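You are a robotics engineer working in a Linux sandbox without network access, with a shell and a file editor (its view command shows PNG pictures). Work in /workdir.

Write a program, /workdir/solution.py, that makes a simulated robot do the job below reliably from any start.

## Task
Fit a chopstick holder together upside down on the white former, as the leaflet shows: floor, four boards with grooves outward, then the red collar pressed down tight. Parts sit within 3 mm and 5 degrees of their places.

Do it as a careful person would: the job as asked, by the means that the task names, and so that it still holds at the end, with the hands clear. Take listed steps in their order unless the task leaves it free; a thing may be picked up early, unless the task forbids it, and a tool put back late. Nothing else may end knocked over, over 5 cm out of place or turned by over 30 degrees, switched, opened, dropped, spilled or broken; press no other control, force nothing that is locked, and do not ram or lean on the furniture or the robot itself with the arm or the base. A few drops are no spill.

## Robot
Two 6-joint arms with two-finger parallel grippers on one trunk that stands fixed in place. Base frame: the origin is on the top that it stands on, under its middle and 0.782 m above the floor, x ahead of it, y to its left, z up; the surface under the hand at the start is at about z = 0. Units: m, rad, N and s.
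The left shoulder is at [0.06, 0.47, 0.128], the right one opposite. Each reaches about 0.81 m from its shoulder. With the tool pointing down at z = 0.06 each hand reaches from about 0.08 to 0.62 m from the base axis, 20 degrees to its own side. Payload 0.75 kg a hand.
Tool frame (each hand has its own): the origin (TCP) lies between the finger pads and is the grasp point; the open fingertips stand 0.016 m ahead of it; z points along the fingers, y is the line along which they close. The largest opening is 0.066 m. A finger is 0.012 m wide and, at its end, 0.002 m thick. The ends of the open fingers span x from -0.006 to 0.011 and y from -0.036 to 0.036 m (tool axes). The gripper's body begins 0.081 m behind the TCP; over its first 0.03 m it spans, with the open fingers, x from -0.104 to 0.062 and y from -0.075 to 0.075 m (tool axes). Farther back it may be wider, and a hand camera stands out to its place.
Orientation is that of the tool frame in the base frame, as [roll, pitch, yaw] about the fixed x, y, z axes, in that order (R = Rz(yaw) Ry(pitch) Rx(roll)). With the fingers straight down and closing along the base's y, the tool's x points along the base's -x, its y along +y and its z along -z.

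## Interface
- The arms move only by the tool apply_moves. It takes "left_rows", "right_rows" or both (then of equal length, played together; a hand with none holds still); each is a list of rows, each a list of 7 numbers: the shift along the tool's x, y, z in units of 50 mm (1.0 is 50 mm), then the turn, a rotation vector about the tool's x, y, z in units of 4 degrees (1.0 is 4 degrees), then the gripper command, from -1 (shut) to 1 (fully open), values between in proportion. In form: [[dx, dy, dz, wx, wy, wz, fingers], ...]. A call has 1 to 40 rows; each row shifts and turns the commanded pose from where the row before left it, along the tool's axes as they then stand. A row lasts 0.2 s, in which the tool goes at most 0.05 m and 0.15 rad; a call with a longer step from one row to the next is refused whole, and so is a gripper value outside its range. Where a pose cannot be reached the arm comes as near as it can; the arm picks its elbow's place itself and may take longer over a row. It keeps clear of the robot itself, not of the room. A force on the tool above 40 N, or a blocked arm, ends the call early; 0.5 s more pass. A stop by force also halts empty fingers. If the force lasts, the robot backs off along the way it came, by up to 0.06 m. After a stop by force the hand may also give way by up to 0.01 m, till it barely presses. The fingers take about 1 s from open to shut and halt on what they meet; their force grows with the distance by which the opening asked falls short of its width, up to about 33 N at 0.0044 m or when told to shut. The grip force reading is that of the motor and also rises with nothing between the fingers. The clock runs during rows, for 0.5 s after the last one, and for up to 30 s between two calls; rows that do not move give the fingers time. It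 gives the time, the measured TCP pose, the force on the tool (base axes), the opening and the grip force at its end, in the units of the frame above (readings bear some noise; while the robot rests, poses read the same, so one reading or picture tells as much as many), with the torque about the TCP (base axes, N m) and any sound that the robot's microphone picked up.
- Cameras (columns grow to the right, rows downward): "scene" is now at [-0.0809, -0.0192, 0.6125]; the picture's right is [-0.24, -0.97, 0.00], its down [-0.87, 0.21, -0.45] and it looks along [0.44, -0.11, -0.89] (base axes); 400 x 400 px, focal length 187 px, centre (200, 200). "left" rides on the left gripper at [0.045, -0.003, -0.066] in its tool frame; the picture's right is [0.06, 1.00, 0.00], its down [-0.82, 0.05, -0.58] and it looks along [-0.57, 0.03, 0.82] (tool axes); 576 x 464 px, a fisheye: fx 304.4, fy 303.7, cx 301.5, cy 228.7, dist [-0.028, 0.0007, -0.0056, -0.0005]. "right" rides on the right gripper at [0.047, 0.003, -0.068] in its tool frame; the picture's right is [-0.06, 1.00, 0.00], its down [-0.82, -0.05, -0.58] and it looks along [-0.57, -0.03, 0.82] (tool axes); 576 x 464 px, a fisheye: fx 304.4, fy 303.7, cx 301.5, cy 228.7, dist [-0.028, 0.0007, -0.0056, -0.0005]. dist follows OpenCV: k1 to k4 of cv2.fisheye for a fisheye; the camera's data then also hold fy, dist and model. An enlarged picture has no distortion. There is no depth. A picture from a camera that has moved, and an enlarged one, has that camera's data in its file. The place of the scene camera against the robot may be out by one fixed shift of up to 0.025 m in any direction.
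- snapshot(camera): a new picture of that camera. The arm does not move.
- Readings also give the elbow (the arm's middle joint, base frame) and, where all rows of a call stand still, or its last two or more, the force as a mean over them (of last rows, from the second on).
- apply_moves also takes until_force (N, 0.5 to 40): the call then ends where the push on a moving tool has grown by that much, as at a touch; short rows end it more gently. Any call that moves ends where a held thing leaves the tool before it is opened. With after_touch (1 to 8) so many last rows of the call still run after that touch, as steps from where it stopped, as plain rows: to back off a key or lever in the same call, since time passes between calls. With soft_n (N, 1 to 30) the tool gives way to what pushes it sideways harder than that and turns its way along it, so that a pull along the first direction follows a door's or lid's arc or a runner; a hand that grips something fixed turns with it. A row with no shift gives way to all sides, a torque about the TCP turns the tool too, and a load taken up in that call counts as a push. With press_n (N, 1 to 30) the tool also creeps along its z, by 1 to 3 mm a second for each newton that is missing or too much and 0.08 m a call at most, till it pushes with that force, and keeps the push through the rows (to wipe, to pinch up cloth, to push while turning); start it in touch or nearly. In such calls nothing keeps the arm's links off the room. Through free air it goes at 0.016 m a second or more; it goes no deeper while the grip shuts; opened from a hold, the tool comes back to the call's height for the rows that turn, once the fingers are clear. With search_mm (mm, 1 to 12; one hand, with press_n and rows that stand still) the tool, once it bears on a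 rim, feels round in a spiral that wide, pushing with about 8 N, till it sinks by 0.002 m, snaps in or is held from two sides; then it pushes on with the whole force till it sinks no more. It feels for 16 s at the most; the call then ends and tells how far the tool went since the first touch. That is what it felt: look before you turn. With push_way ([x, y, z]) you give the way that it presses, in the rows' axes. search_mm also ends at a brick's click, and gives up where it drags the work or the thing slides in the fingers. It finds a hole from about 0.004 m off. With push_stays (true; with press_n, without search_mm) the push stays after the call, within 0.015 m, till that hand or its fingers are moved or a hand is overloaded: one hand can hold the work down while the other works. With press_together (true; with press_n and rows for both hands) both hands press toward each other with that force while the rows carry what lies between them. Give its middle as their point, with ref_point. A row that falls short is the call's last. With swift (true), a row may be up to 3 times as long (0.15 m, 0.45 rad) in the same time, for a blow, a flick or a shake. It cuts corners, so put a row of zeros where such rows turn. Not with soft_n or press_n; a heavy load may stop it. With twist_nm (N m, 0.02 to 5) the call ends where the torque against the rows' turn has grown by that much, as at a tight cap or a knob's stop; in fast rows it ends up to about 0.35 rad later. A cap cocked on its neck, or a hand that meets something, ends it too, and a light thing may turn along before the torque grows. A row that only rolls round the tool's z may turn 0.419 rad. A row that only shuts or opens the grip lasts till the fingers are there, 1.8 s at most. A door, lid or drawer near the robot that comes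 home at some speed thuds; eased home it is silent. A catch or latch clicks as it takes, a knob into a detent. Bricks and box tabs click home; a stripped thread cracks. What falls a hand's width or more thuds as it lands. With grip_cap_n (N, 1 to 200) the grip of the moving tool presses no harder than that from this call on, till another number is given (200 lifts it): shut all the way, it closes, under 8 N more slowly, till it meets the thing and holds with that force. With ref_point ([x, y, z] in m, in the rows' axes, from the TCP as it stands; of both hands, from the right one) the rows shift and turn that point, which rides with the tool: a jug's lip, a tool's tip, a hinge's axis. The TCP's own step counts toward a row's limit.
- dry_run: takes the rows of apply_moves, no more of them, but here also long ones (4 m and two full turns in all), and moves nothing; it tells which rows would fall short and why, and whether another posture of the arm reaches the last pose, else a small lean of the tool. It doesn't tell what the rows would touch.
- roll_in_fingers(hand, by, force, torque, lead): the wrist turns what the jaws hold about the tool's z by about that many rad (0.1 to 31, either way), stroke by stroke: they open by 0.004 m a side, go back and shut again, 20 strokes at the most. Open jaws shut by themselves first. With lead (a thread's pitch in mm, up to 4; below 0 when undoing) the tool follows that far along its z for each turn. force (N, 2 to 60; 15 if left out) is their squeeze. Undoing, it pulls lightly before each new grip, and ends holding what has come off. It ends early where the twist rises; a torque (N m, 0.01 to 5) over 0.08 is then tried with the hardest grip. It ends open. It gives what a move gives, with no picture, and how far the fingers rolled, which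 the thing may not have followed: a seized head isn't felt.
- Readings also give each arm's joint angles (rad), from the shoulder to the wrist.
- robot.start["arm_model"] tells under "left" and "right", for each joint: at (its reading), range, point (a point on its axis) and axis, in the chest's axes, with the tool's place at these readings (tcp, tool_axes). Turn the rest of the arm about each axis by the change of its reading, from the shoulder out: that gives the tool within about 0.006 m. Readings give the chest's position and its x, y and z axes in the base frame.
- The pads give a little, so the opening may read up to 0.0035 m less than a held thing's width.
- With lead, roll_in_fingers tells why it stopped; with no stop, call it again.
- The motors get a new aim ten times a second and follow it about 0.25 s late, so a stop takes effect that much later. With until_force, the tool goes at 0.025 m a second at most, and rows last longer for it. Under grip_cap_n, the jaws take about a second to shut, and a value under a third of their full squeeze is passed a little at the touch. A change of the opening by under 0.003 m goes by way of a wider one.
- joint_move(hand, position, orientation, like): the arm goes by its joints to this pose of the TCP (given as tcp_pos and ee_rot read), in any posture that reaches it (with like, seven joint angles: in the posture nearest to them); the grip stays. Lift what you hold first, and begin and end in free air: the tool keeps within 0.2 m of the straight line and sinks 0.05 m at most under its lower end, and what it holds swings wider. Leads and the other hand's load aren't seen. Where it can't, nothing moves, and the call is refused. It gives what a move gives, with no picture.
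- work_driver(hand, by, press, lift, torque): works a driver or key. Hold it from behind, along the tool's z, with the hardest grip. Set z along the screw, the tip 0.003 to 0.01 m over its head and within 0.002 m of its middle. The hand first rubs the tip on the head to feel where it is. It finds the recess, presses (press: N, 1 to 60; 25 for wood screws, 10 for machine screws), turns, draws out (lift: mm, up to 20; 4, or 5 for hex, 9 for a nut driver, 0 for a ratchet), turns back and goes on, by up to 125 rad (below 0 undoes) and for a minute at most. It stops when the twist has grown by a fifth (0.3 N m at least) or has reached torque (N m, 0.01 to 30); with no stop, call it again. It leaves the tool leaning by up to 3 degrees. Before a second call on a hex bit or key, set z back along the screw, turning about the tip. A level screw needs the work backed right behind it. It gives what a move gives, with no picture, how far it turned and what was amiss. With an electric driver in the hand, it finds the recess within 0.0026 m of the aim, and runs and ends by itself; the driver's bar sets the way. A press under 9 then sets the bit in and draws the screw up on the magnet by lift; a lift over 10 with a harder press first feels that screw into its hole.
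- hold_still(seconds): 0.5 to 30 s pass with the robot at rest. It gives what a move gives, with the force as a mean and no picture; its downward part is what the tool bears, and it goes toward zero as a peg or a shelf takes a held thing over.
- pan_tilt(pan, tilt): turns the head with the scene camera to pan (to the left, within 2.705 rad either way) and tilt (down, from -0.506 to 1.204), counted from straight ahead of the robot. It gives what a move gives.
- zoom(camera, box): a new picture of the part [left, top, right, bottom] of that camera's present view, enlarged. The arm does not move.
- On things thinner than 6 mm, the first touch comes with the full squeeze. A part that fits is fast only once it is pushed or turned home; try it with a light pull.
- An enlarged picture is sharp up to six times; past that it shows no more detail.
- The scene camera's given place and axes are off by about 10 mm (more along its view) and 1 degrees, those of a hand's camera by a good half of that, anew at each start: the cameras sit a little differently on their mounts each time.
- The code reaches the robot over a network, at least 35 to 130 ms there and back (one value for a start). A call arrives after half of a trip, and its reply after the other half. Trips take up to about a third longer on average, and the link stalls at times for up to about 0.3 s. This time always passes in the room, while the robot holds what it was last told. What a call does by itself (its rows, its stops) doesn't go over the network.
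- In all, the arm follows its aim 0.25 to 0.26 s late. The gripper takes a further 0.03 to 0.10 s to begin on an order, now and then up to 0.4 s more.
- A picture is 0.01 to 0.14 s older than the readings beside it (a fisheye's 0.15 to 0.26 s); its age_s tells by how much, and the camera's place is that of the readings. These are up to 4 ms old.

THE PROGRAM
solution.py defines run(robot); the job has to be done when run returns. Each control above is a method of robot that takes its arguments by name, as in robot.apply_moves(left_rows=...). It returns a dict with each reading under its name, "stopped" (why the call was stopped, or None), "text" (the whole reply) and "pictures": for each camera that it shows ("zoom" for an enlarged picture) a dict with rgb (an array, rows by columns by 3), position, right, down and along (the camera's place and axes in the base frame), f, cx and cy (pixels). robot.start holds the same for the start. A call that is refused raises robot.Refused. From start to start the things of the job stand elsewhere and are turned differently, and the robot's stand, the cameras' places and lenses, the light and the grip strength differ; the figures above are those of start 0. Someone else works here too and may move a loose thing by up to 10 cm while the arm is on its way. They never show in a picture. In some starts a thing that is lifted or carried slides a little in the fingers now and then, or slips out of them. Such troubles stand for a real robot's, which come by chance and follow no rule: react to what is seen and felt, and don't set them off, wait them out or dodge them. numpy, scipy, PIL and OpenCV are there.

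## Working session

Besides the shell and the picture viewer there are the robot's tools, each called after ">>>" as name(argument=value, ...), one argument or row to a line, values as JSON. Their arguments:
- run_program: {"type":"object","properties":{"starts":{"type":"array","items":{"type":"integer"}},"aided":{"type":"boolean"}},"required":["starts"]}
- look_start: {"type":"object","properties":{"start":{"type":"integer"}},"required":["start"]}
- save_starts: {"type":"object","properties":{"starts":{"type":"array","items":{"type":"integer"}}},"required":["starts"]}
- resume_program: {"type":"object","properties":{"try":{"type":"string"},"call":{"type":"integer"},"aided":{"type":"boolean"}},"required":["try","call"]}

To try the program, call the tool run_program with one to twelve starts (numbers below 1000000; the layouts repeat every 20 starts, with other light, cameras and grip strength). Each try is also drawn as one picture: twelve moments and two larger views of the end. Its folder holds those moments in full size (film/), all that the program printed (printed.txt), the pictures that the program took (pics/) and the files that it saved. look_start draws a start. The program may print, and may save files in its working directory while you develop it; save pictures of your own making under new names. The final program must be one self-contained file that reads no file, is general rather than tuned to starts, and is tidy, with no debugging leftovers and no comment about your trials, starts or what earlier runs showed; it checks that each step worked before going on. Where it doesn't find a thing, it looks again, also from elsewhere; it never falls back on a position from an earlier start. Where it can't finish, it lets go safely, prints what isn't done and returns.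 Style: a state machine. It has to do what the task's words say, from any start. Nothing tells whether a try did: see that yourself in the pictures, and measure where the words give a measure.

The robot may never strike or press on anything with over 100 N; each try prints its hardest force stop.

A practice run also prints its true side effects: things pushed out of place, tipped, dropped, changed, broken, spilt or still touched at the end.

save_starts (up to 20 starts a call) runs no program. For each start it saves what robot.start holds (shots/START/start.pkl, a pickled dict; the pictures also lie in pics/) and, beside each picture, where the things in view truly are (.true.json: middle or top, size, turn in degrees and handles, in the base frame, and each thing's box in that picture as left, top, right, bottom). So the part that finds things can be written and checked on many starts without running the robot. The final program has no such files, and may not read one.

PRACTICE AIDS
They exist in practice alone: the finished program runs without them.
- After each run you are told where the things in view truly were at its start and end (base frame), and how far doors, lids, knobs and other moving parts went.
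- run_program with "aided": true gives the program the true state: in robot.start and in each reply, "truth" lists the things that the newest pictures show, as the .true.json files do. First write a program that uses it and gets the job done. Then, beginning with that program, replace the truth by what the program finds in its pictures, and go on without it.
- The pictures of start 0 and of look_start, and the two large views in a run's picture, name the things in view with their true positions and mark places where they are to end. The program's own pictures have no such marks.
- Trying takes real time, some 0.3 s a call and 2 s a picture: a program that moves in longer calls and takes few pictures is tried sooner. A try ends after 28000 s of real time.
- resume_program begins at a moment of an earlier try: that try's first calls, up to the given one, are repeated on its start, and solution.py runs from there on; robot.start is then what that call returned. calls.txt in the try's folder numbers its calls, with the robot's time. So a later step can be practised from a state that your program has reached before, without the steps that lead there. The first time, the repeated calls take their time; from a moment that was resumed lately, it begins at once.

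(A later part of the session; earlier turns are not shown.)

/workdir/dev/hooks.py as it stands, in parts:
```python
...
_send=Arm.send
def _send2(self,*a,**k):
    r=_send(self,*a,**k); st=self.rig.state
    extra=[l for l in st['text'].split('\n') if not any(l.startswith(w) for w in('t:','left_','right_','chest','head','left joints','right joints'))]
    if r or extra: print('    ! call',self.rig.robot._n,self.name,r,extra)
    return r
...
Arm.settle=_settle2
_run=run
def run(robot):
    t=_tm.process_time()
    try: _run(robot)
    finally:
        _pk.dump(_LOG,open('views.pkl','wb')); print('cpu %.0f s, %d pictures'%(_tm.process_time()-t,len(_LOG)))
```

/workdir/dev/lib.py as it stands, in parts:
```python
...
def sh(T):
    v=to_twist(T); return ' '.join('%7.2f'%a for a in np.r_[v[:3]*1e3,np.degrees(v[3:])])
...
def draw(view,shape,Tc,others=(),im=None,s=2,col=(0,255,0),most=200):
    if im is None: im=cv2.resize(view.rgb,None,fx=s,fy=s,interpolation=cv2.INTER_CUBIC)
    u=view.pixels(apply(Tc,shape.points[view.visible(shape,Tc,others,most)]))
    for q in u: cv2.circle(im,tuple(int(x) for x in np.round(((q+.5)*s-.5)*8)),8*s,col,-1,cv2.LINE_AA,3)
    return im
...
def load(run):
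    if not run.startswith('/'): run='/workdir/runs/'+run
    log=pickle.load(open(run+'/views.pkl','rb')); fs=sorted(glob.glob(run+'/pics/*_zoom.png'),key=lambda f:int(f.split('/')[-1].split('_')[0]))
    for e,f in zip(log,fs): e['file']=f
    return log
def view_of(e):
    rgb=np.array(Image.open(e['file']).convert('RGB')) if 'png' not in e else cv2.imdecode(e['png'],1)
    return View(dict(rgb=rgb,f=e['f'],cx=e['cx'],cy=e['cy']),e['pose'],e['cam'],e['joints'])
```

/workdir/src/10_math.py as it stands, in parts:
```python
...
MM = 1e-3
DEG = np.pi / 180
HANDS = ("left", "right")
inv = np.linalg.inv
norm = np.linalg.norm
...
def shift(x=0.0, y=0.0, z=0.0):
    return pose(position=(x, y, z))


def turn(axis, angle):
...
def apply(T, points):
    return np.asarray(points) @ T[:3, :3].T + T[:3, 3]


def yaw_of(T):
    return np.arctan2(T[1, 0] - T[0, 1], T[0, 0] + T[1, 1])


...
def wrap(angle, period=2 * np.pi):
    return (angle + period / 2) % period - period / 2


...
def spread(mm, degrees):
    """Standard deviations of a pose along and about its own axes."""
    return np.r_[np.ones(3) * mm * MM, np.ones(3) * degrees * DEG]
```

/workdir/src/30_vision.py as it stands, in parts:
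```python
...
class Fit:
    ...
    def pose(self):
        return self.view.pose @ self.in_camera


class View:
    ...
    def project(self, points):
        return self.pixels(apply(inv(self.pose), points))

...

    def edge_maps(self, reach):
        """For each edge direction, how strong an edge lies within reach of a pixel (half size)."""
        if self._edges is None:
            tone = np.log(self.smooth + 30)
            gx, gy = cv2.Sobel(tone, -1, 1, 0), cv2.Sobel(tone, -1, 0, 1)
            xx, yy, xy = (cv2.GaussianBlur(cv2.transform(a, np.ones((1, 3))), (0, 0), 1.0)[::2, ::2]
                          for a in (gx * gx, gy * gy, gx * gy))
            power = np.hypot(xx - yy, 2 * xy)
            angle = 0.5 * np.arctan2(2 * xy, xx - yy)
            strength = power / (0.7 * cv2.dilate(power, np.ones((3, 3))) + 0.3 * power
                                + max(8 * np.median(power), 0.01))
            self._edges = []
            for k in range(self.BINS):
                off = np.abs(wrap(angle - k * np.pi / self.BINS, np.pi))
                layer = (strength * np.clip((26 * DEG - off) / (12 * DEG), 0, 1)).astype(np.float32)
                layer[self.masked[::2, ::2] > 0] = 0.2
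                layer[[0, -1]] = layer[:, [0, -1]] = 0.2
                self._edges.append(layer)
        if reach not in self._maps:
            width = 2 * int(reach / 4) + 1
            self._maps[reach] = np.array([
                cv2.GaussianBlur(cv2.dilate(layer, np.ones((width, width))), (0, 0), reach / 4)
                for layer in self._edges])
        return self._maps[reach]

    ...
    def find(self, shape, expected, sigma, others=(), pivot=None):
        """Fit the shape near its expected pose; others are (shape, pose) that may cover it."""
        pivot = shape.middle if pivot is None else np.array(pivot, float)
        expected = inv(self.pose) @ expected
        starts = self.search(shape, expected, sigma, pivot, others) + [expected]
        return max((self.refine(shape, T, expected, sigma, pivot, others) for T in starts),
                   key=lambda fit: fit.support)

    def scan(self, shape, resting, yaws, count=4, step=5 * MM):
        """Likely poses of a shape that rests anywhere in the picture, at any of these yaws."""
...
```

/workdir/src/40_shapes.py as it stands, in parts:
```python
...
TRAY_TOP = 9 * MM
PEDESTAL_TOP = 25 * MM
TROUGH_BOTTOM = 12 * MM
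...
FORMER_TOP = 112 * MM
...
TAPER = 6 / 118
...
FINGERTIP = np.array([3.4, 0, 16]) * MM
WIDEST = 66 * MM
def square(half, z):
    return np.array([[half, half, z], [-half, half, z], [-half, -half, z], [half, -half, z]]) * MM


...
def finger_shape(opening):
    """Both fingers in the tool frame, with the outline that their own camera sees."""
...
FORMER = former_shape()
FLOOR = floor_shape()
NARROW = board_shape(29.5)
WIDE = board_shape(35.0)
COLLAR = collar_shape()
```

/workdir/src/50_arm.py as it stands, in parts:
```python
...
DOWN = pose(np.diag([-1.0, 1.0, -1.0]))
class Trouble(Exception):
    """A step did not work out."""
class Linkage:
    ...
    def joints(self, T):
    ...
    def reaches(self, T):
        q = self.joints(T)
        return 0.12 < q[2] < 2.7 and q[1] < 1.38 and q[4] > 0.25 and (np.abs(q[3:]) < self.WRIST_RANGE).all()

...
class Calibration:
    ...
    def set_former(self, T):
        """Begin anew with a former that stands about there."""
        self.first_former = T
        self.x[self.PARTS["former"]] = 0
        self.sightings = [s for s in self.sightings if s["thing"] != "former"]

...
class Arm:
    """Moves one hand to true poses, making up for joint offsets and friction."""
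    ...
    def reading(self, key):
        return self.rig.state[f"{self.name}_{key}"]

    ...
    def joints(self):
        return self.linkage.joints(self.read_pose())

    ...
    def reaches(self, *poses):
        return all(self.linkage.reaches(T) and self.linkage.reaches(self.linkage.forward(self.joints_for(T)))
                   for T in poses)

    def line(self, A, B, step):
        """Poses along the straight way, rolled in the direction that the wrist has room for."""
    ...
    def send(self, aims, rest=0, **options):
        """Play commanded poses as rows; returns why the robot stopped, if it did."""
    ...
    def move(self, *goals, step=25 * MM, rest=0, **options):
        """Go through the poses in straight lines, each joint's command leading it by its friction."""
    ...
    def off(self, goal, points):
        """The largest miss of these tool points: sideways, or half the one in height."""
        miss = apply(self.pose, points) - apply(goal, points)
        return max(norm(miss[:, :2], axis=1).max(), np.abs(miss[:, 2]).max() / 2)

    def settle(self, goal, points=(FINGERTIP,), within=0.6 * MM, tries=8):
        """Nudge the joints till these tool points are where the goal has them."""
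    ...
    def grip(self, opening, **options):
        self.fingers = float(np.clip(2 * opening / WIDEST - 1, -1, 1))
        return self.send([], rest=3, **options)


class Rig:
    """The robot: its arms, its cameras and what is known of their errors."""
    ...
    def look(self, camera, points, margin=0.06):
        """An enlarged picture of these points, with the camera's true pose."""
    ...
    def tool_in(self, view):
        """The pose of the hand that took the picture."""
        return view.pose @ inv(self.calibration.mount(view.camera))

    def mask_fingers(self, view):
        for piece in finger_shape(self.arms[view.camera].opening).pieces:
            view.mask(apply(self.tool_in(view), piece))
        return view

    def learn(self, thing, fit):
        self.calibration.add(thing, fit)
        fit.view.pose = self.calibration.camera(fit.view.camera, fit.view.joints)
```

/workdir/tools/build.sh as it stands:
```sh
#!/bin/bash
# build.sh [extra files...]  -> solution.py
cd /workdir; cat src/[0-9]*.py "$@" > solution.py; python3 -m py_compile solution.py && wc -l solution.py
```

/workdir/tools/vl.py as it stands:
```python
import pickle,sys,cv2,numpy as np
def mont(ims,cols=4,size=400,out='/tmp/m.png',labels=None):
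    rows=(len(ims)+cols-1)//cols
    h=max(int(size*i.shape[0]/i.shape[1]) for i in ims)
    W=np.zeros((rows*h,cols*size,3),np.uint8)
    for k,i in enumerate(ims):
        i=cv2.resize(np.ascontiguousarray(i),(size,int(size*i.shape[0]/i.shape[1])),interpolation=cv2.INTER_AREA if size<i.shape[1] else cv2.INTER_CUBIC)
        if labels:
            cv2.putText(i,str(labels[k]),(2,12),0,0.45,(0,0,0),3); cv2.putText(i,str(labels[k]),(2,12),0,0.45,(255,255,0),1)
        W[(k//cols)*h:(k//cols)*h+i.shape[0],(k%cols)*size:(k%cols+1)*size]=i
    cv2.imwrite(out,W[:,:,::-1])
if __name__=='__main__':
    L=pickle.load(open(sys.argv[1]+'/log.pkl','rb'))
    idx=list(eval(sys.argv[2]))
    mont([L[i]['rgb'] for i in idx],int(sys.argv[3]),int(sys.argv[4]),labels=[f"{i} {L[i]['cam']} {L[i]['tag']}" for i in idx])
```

View /tmp/m.png

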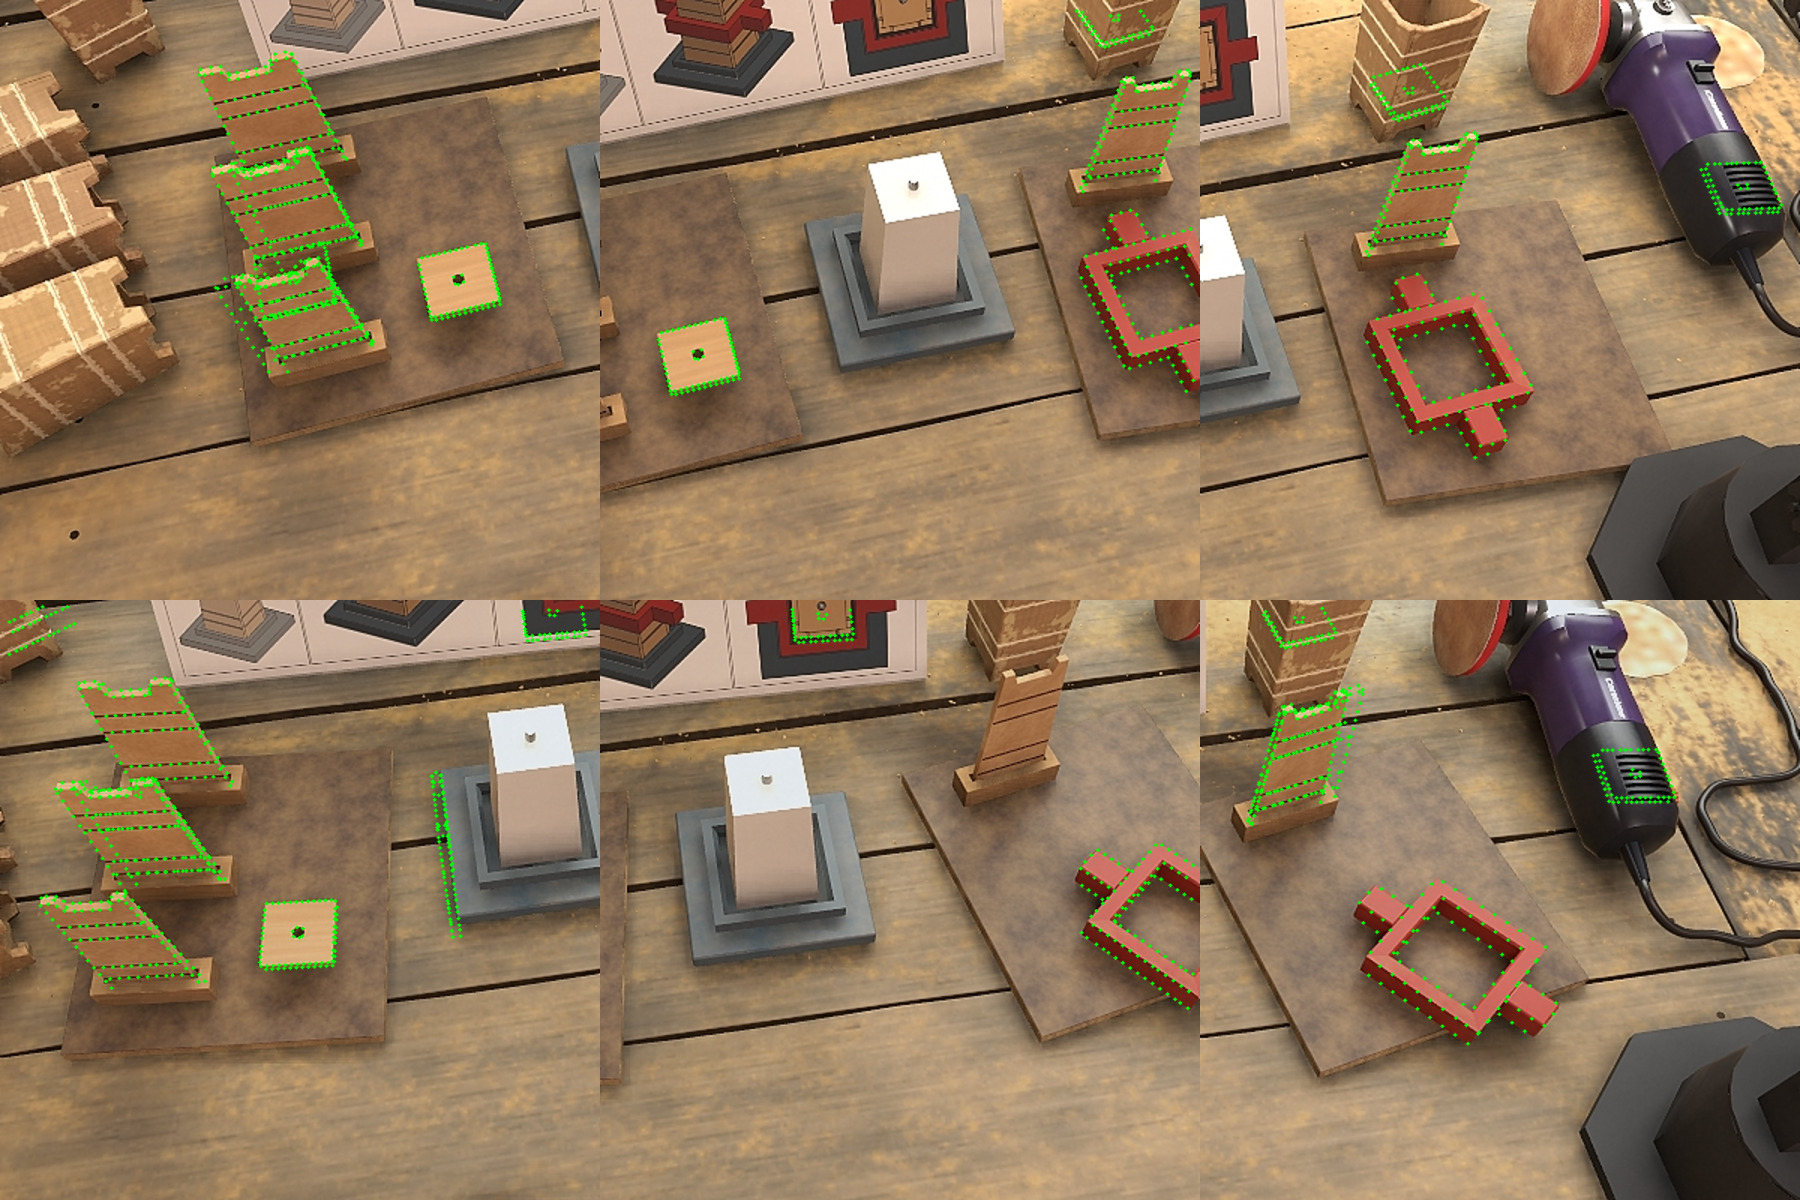

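```bash
cd /workdir
python3 - <<'EOF'
import re
p='/workdir/src/30_vision.py'; s=open(p).read()
s=s.replace('''    def edge_maps(self, reach):''','''    def colours(self, points):
        u = np.clip(self.project(points).round(), 0, self.size - 1).astype(int)
        return self.smooth[u[:, 1], u[:, 0]] + 1

    def edge_maps(self, reach):''')
open(p,'w').write(s)
p='/workdir/dev/hooks.py'; s=open(p).read()
s=s.replace('''    r=_send(self,*a,**k); st=self.rig.state
''','''    q0=self.joints; a0=self.linkage.joints(self.aim)
    r=_send(self,*a,**k); st=self.rig.state
    _MOVES.append(dict(hand=self.name,call=self.rig.robot._n,q0=q0,a0=a0,aims=np.array([self.linkage.joints(T) for T in a[0]]),a1=self.linkage.joints(self.aim),q1=self.joints,force=self.reading('ft_force'),opening=self.opening,tag=getattr(self.rig,'tag','')))
''').replace("_LOG=[]","_LOG=[]; _MOVES=[]").replace("_pk.dump(_LOG,open('views.pkl','wb'));","_pk.dump(_LOG,open('views.pkl','wb')); _pk.dump(_MOVES,open('moves.pkl','wb'));")
s=s.replace("    t=_tm.process_time()\n","    t=_tm.process_time()\n    import sys; sys.stdout=open('out.txt','w',buffering=1)\n")
s=s.replace("_run=run\n",'''_grip=Arm.grip
def _grip2(self,*a,**k):
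    T=self.pose; r=_grip(self,*a,**k)
    print('    # grip',self.name,'%.1f'%(self.opening*1e3),'F',self.reading('grasp_force'),'moved',sh(inv(T)@self.pose),'call',self.rig.robot._n); return r
Arm.grip=_grip2
_run=run
''')
open(p,'w').write(s)
EOF
cat > src/60_job.py <<'EOF'


# ---------------------------------------------------------------- the job

PARKED = {"left": shift(0.27, 0.40, 0.27) @ DOWN, "right": shift(0.30, -0.50, 0.27) @ DOWN}
HAND_CORNERS = np.array([[x, side * y, z] for side in (1, -1) for x, y, z in (
    (-6, 36, 16), (11, 36, 16), (-104, 25, -81), (-104, 25, -124), (62, 20, -75), (0, 100, -85))]) * MM
CLEAR_HEIGHT = 0.16


def hold(point, tilt, camera):
    """The tool in a part's frame: fingertips at the point, leaning toward +x, camera on side +1 or -1."""
    return (shift(*np.array(point) * MM) @ turn("y", tilt * DEG) @ turn("z", np.pi if camera > 0 else 0)
            @ DOWN @ shift(*-FINGERTIP))


FLOOR_HOLD = hold((0, 0, -1), 20, 1)
TOP_HOLD = hold((1.5, 0, 104), -12, 1)
SIDE_HOLD = hold((-5, 0, 73), 62, -1)
HANDLE_HOLD = hold((62, 0, 2), 0, 1)


def board_seat(azimuth, foot_out=0.0, top_out=0.0):
    return (turn("z", azimuth) @ shift(32.25 * MM + foot_out, 0, TROUGH_BOTTOM)
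            @ turn("y", -TAPER - (foot_out - top_out) / 0.1))


def viewpoint(target, distance, yaw, lean=0.0, side=0.0):
    return (shift(*target) @ turn("z", yaw * DEG) @ turn("x", side * DEG) @ turn("y", -lean * DEG)
            @ DOWN @ shift(0.04, 0, -distance))


def raised(T, height=CLEAR_HEIGHT):
    return shift(z=max(0, height - apply(T, HAND_CORNERS)[:, 2].min())) @ T


def facing(T, azimuth, period):
    return T @ turn("z", round(wrap(azimuth - yaw_of(T)) / period) * period)


def best(fits):
    return max(fits, key=lambda fit: fit.support)


class Job:
    def __init__(self, robot):
        self.rig = Rig(robot)
        self.left, self.right = (self.rig.arms[hand] for hand in HANDS)
        self.placed = []
        self.in_hand = {}

    def say(self, text):
        self.rig.tag = text
        print(text)

    @property
    def former(self):
        return self.rig.calibration.former

    def assembly(self):
        return [(shape, self.former @ T) for shape, T in self.placed]

    def travel(self, arm, goal):
        arm.move(raised(arm.pose), *map(raised, arm.line(raised(arm.pose), raised(goal), 0.04)), goal, step=0.045)

    def park(self, *arms):
        for arm in arms:
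            if arm.off(PARKED[arm.name], HAND_CORNERS) > 0.03:
                self.travel(arm, PARKED[arm.name])

    def hand_view(self, arm, points, margin=0.1):
        return self.rig.mask_fingers(self.rig.look(arm.name, points, margin))

    def find_former(self):
        self.say("find former")
        rig = self.rig
        self.park(self.left, self.right)
        view = rig.look("scene", (0.29, -0.13, 0.03), 0.31)
        fit = best(view.find(FORMER, T, spread(6, [1, 1, 6]))
                   for T in view.scan(FORMER, np.eye(4), np.arange(-45, 45, 10) * DEG))
        rig.calibration.set_former(shift(*fit.pose[:2, 3]) @ turn("z", yaw_of(fit.pose)))
        view = rig.look("scene", apply(fit.pose, FORMER.points), 0.02)
        rig.learn("former", view.find(FORMER, fit.pose, spread(4, 1.5)))

    def calibrate(self, arm, places):
        self.say("calibrate")
        rig, first = self.rig, True
        for place in places:
            goal = raised(viewpoint(apply(self.former, (0, 0, 0.08)), *place))
            if not arm.reaches(goal):
                continue
            self.travel(arm, goal)
            arm.send([], 1)
            fingers = finger_shape(arm.opening)
            view = rig.look(arm.name, np.r_[apply(self.former, FORMER.points), apply(goal, fingers.points)], 0.12)
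            if first:
                rig.learn("fingers", view.find(fingers, rig.tool_in(view), spread(7, 1)))
            rig.mask_fingers(view)
            guesses = view.scan(FORMER, np.eye(4), yaw_of(self.former) + np.arange(-12, 13, 6) * DEG, 2)
            fit = best(view.find(FORMER, T, spread(7, [3, 3, 4])) for T in guesses + [self.former])
            if fit.support > 0.75:
                rig.learn("former", fit)
            first = False
        self.park(arm)

    def looks_right(self, shape, fit):
        if shape is COLLAR:
            r, g, b = np.median(fit.view.colours(apply(fit.pose, np.r_[square(38, 17), square(40, 17)])), axis=0)
            return r > 1.6 * g
        if shape is FLOOR:
            face = fit.view.colours(apply(fit.pose, np.r_[square(8, 5), square(13, 5), square(19, 5)]))
            hole = fit.view.colours(apply(fit.pose, square(1, 5)))
            print("floor look", face.mean(0), face.std(0), hole.mean(0))
            return face.std(0).max() < 0.12 * face.mean() and hole.mean() < 0.75 * face.mean()
        return True

    def survey(self, shape):
        self.say("survey")
        self.park(self.left, self.right)
        z, period, pitch = {FLOOR: (PEDESTAL_TOP, 90, 15), COLLAR: (TRAY_TOP, 180, 8)}.get(shape, (TRAY_TOP, 360, 15))
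        found = []
        for y in (0.13, -0.13, -0.37):
            view = self.rig.look("scene", (0.29, y, 0.03), 0.31)
            for T in view.scan(shape, shift(z=z), np.arange(0, period, pitch) * DEG):
                if norm((inv(self.former) @ T)[:2, 3]) < 0.07:
                    continue
                fit = view.find(shape, T, spread([5, 5, 2], [1, 1, 7]))
                if fit.support < 0.65 or any(norm(fit.pose[:3, 3] - f.pose[:3, 3]) < 0.02 for f in found):
                    continue
                if not self.looks_right(shape, fit):
                    continue
                close = self.rig.look("scene", apply(fit.pose, shape.points), 0.03)
                fit = close.find(shape, fit.pose, spread(2, 2))
                rival = {NARROW: WIDE, WIDE: NARROW}.get(shape)
                if rival and close.find(rival, fit.pose, spread([2, 5, 2], 2)).support > fit.support:
                    continue
                if fit.support > 0.7:
                    found.append(fit)
        print("found", [sh(f.pose) for f in found])
        return sorted((f.pose for f in found), key=lambda T: T[0, 3] + T[1, 3])

    def sight(self, arm, shape, T, sigma, others=(), pivot=None):
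        view = self.hand_view(arm, apply(T, shape.points))
        for other in (self.left, self.right):
            if other is not arm:
                others = list(others) + [(finger_shape(other.opening), other.pose)]
        fit = view.find(shape, T, sigma, others, pivot)
        if fit.support < 0.5:
            raise Trouble("not seen")
        return fit.pose

    def take(self, arm, shape, T, grip, heights, opening=WIDEST):
        self.say("take")
        self.travel(arm, shift(z=heights[0]) @ T @ grip)
        arm.grip(opening)
        T = self.sight(arm, shape, T, spread(7, 2.5))
        for height in heights[1:]:
            goal = shift(z=height) @ T @ grip
            arm.move(shift(z=arm.pose[2, 3] - goal[2, 3]) @ goal, goal, step=12 * MM)
            arm.settle(goal, within=0.8 * MM)
            T = self.sight(arm, shape, T, spread(2, 1))
        arm.move(T @ grip, step=6 * MM)
        arm.settle(T @ grip, within=0.8 * MM)
        T = self.sight(arm, shape, T, spread(2, 1))
        print("before grip", sh(inv(T @ grip) @ arm.pose))
        self.in_hand[arm] = inv(arm.pose) @ T
        arm.grip(0)

    def feel(self, arm, shape):
        T = self.sight(arm, shape, arm.pose @ self.in_hand[arm], spread(2, [2, 4, 2]),
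                       pivot=apply(inv(self.in_hand[arm]), FINGERTIP))
        self.in_hand[arm] = inv(arm.pose) @ T
        print("tips in part", apply(inv(self.in_hand[arm]), FINGERTIP) * 1e3, "opening", arm.opening)

    def carry(self, arm, *poses, **options):
        return arm.move(*(T @ inv(self.in_hand[arm]) for T in poses), **options)

    def bring(self, arm, T, points, within=0.6 * MM):
        self.carry(arm, T, step=10 * MM)
        arm.settle(T @ inv(self.in_hand[arm]), apply(self.in_hand[arm], points), within)

    def locate(self, arm, shape):
        """The former as this hand sees it now; the held part is measured in the same picture."""
        held = arm.pose @ self.in_hand[arm]
        view = self.hand_view(arm, np.r_[apply(held, shape.points), apply(self.former, square(47, 20)),
                                         apply(self.former, square(25, 112))], 0.04)
        fit = view.find(shape, held, spread(1, 1.5), self.assembly() + [(FORMER, self.former)],
                        apply(inv(self.in_hand[arm]), FINGERTIP))
        self.in_hand[arm] = inv(self.rig.tool_in(view)) @ fit.pose
        former = view.find(FORMER, self.former, spread(1.5, 0.4), self.assembly() + [(shape, fit.pose)])
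        print("held in former", sh(inv(former.pose) @ fit.pose))
        return former.pose if former.support > 0.6 else self.former

    def inspect(self, arm, shape, seat):
        view = self.hand_view(arm, np.r_[apply(self.former @ seat, shape.points), apply(self.former, square(47, 20))], 0.04)
        former = view.find(FORMER, self.former, spread(1.5, 0.4), self.assembly() + [(shape, self.former @ seat)])
        fit = view.find(shape, former.pose @ seat, spread(2, 2), self.assembly() + [(FORMER, former.pose)])
        print("RESULT", sh(inv(former.pose @ seat) @ fit.pose))
        self.placed.append((shape, inv(former.pose) @ fit.pose))

    def do_floor(self):
        arm = self.right
        T = facing(self.survey(FLOOR)[0], -np.pi / 2, np.pi / 2)
        self.take(arm, FLOOR, T, FLOOR_HOLD, (0.05, 0.015))
        arm.move(shift(z=0.03) @ arm.pose, step=10 * MM, rest=1)
        self.feel(arm, FLOOR)
        self.say("place floor")
        seat = shift(z=FORMER_TOP) @ turn("z", -np.pi / 2)
        held = arm.pose @ self.in_hand[arm]
        self.carry(arm, shift(z=0.145 - held[2, 3]) @ held, shift(z=0.03) @ self.former @ seat, rest=1)
        F = self.locate(arm, FLOOR)
        self.bring(arm, shift(z=0.010) @ F @ seat, [(0, 0, 0)])
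        F = self.locate(arm, FLOOR)
        self.bring(arm, shift(z=0.010) @ F @ seat, [(0, 0, 0)])
        self.carry(arm, shift(z=0.002) @ F @ seat, step=3 * MM, rest=1)
        self.locate(arm, FLOOR)
        arm.grip(WIDEST)
        arm.move(shift(z=0.05) @ arm.pose, rest=1)
        self.inspect(arm, FLOOR, seat)

    def do_board(self, shape, azimuth):
        T = self.survey(shape)[0]
        arm = self.right
        if T[1, 3] < self.former[1, 3]:
            self.take(arm, shape, T, TOP_HOLD, (0.05, 0.02))
            arm.move(shift(z=0.04) @ arm.pose, step=8 * MM, rest=1)
        else:
            left = self.left
            self.take(left, shape, T, SIDE_HOLD, (0.09, 0.055))
            left.move(shift(z=0.045) @ left.pose, step=8 * MM, rest=1)
            self.feel(left, shape)
            self.say("hand over")
            self.carry(left, shift(0.21, 0, 0.055) @ turn("z", 140 * DEG), rest=1)
            self.feel(left, shape)
            self.take(arm, shape, left.pose @ self.in_hand[left], TOP_HOLD, (0.055, 0.02))
            self.rig.look("scene", arm.pose[:3, 3], 0.3)
            left.grip(WIDEST)
            left.move(left.pose @ shift(z=-0.05), step=10 * MM)
            self.park(left)
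        self.feel(arm, shape)
        self.say("place board")
        held = inv(self.former) @ arm.pose @ self.in_hand[arm]
        begin = np.clip(np.arctan2(held[1, 3], held[0, 3]) % (2 * np.pi), np.pi / 2, 2 * np.pi)
        self.carry(arm, *(self.former @ turn("z", a) @ shift(0.075, 0, 0.05)
                          for a in np.linspace(begin, azimuth, int(abs(begin - azimuth) / 0.22) + 2)))
        ends = [(0, 0, 0), (0, 0, 0.1)]
        self.carry(arm, shift(z=0.022) @ self.former @ board_seat(azimuth, 10 * MM, 12 * MM), step=10 * MM, rest=1)
        F = self.locate(arm, shape)
        self.bring(arm, shift(z=0.015) @ F @ board_seat(azimuth, 2.2 * MM, 4 * MM), ends)
        F = self.locate(arm, shape)
        self.bring(arm, shift(z=0.015) @ F @ board_seat(azimuth, 2.2 * MM, 4 * MM), ends)
        self.carry(arm, shift(z=0.004) @ F @ board_seat(azimuth, 2.2 * MM, 4 * MM),
                   shift(z=-0.001) @ F @ board_seat(azimuth, 2.5 * MM, 0.5 * MM), step=3 * MM, rest=1)
        self.locate(arm, shape)
        arm.grip(WIDEST)
        self.locate(arm, shape)
        arm.move(shift(z=0.03) @ arm.pose, step=8 * MM)
        self.travel(arm, viewpoint(apply(self.former, (0, 0, 0.08)), 0.1, azimuth / DEG - 180))
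        arm.send([], 1)
        self.inspect(arm, shape, board_seat(azimuth))

    def do_collar(self):
        arm = self.right
        T = facing(self.survey(COLLAR)[0], -np.pi * 0.7, np.pi)
        self.take(arm, COLLAR, T, HANDLE_HOLD, (0.08, 0.025), 0.045)
        arm.move(shift(z=0.05) @ arm.pose, step=8 * MM, rest=1)
        self.feel(arm, COLLAR)
        self.say("place collar")
        seat = shift(z=0.06) @ turn("z", -np.pi / 2)
        held = arm.pose @ self.in_hand[arm]
        self.carry(arm, shift(z=0.155 - held[2, 3]) @ held, shift(z=0.095) @ self.former @ seat, rest=1)
        F = self.locate(arm, COLLAR)
        self.bring(arm, shift(z=0.078) @ F @ seat, square(32, 0))
        F = self.locate(arm, COLLAR)
        for z in (0.06, 0.04, 0.025, 0.015, 0.005, -0.005):
            self.carry(arm, shift(z=z) @ F @ seat, step=5 * MM, rest=2)
            print("force", arm.reading("ft_force"))
            F = self.locate(arm, COLLAR)
        arm.grip(0.045)
        arm.move(shift(z=0.1) @ arm.pose, rest=1)
        self.inspect(arm, COLLAR, seat)


def run(robot):
    job = Job(robot)
    try:
        job.find_former()
        job.calibrate(job.right, [(.13, 0), (.11, 90, 10), (.11, 180), (.13, 0, 30), (.13, 0, 0, 35), (.11, -90)])
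        job.calibrate(job.left, [(.2, -70, 45), (.23, -90, 55), (.22, 0, 10, -50), (.25, 135, -62)])
        job.do_floor()
        job.do_board(NARROW, 270 * DEG)
        job.do_board(NARROW, 90 * DEG)
        job.do_board(WIDE, 180 * DEG)
        job.do_board(WIDE, 360 * DEG)
        job.do_collar()
        job.park(job.right)
    except Trouble as trouble:
        print("TROUBLE", trouble)
EOF
cat > dev/show.py <<'EOF'
"""show.py RUN idx-expr cols size : pictures with fitted (green) and expected (red) edges"""
import sys; sys.path.insert(0,'/workdir/dev')
from lib import *
log=load(sys.argv[1]); idx=list(eval(sys.argv[2])); ims=[]; labs=[]
for i in idx:
    e=log[i]; v=view_of(e); im=cv2.resize(v.rgb,None,fx=2,fy=2,interpolation=cv2.INTER_CUBIC); lab=f"{i%len(log)} {e['cam']} {e['tag']}"
    bestf={}
    for f in e['fits']:
        if f['shape']!='fingers' and f['support']>=bestf.get(f['shape'],f)['support']: bestf[f['shape']]=f
    for f in bestf.values():
        v.pose=f['pose']; v.masked=np.unpackbits(f['mask'])[:v.masked.size].reshape(v.masked.shape)
        oth=[(globals()[n],T) for n,T in f['others'] if n!='fingers']
        if len(sys.argv)<=5: draw(v,globals()[f['shape']],f['in_camera'],oth,im,col=(0,255,255) if f['shape']=='FORMER' else (0,255,0),most=120)
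        lab+=' %.2f'%f['support']
    ims.append(im); labs.append(lab)
mont(ims,int(sys.argv[3]),int(sys.argv[4]),labels=labs)
EOF
bash tools/build.sh dev/hooks.py
```

```text
1081 solution.py
```

>>> run_program(
  starts=[0],
  aided=true,
)

```text
start 0: the program ran to its end; ended at 467 s after 353 calls; force stops 0; side effects: none; picture: runs/009_start0/film.png
truly, at the start (base frame, m): narrow side board middle [0.251, 0.103, 0.068], turned -87.0 degrees; narrow side board middle [0.369, -0.331, 0.068], turned -94.0 degrees; wide side board middle [0.411, 0.112, 0.068], turned -87.0 degrees; wide side board middle [0.331, 0.108, 0.068], turned -87.0 degrees; floor piece middle [0.282, 0.01, 0.028], turned -87.0 degrees; clamping collar middle [0.262, -0.324, 0.018], turned 4.0 degrees; gluing former middle [0.325, -0.15, 0.06], turned -90.0 degrees; parts board middle [0.329, 0.062, 0.014], turned -87.0 degrees; rough wooden holder middle [0.285, 0.27, 0.032], turned -160.0 degrees; rough wooden holder middle [0.37, 0.29, 0.032], turned -162.0 degrees; rough wooden holder middle [0.455, 0.315, 0.032], turned -157.0 degrees; holder leaflet middle [0.614, -0.074, 0.133], turned -87.0 degrees; rough wooden holder middle [0.58, 0.25, 0.059], turned -62.0 degrees; parts board middle [0.283, -0.361, 0.014], turned -94.0 degrees; rough wooden holder middle [0.35, 0.44, 0.032], turned -110.0 degrees; rough wooden holder middle [0.525, -0.381, 0.059], turned -82.0 degrees
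truly, at the end (base frame, m): narrow side board middle [0.325, -0.107, 0.073], turned 180.0 degrees; narrow side board middle [0.327, -0.185, 0.073], turned 0.0 degrees; wide side board middle [0.427, -0.127, 0.016], turned 110.0 degrees; wide side board middle [0.279, -0.149, 0.072], turned -90.0 degrees; floor piece middle [0.325, -0.15, 0.116], turned -111.0 degrees; clamping collar middle [0.332, -0.186, 0.089], turned 90.0 degrees; rough wooden holder middle [0.35, 0.44, 0.032], turned -110.0 degrees; rough wooden holder middle [0.285, 0.27, 0.032], turned -160.0 degrees; grinder switch middle [0.448, -0.596, 0.068], slid to -0.0 (shut 0.0, open 0.012); speed dial middle [0.339, -0.618, 0.025], turned to 90.0 degrees (shut 0.0, open 180.0); rough wooden holder middle [0.37, 0.29, 0.032], turned -162.0 degrees; angle grinder middle [0.414, -0.587, 0.034], turned -4.0 degrees; hand brush middle [0.32, 0.63, 0.039], turned -82.0 degrees; parts board middle [0.283, -0.361, 0.014], turned -94.0 degrees; rough wooden holder middle [0.455, 0.315, 0.032], turned -157.0 degrees; mounted sanding disc middle [0.535, -0.522, 0.05], turned -4.0 degrees
truly, parts that move: sanding pad turns from 0 (shut) to 360 (open) degrees: -0 at the start, -0 to -0 on the way, -0 at the end; grinder switch slides from 0 (shut) to 12 (open) mm: -0 at the start, -0 to -0 on the way, -0 at the end; speed dial turns from 0 (shut) to 180 (open) degrees: 90 at the start, 90 to 90 on the way, 90 at the end
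```

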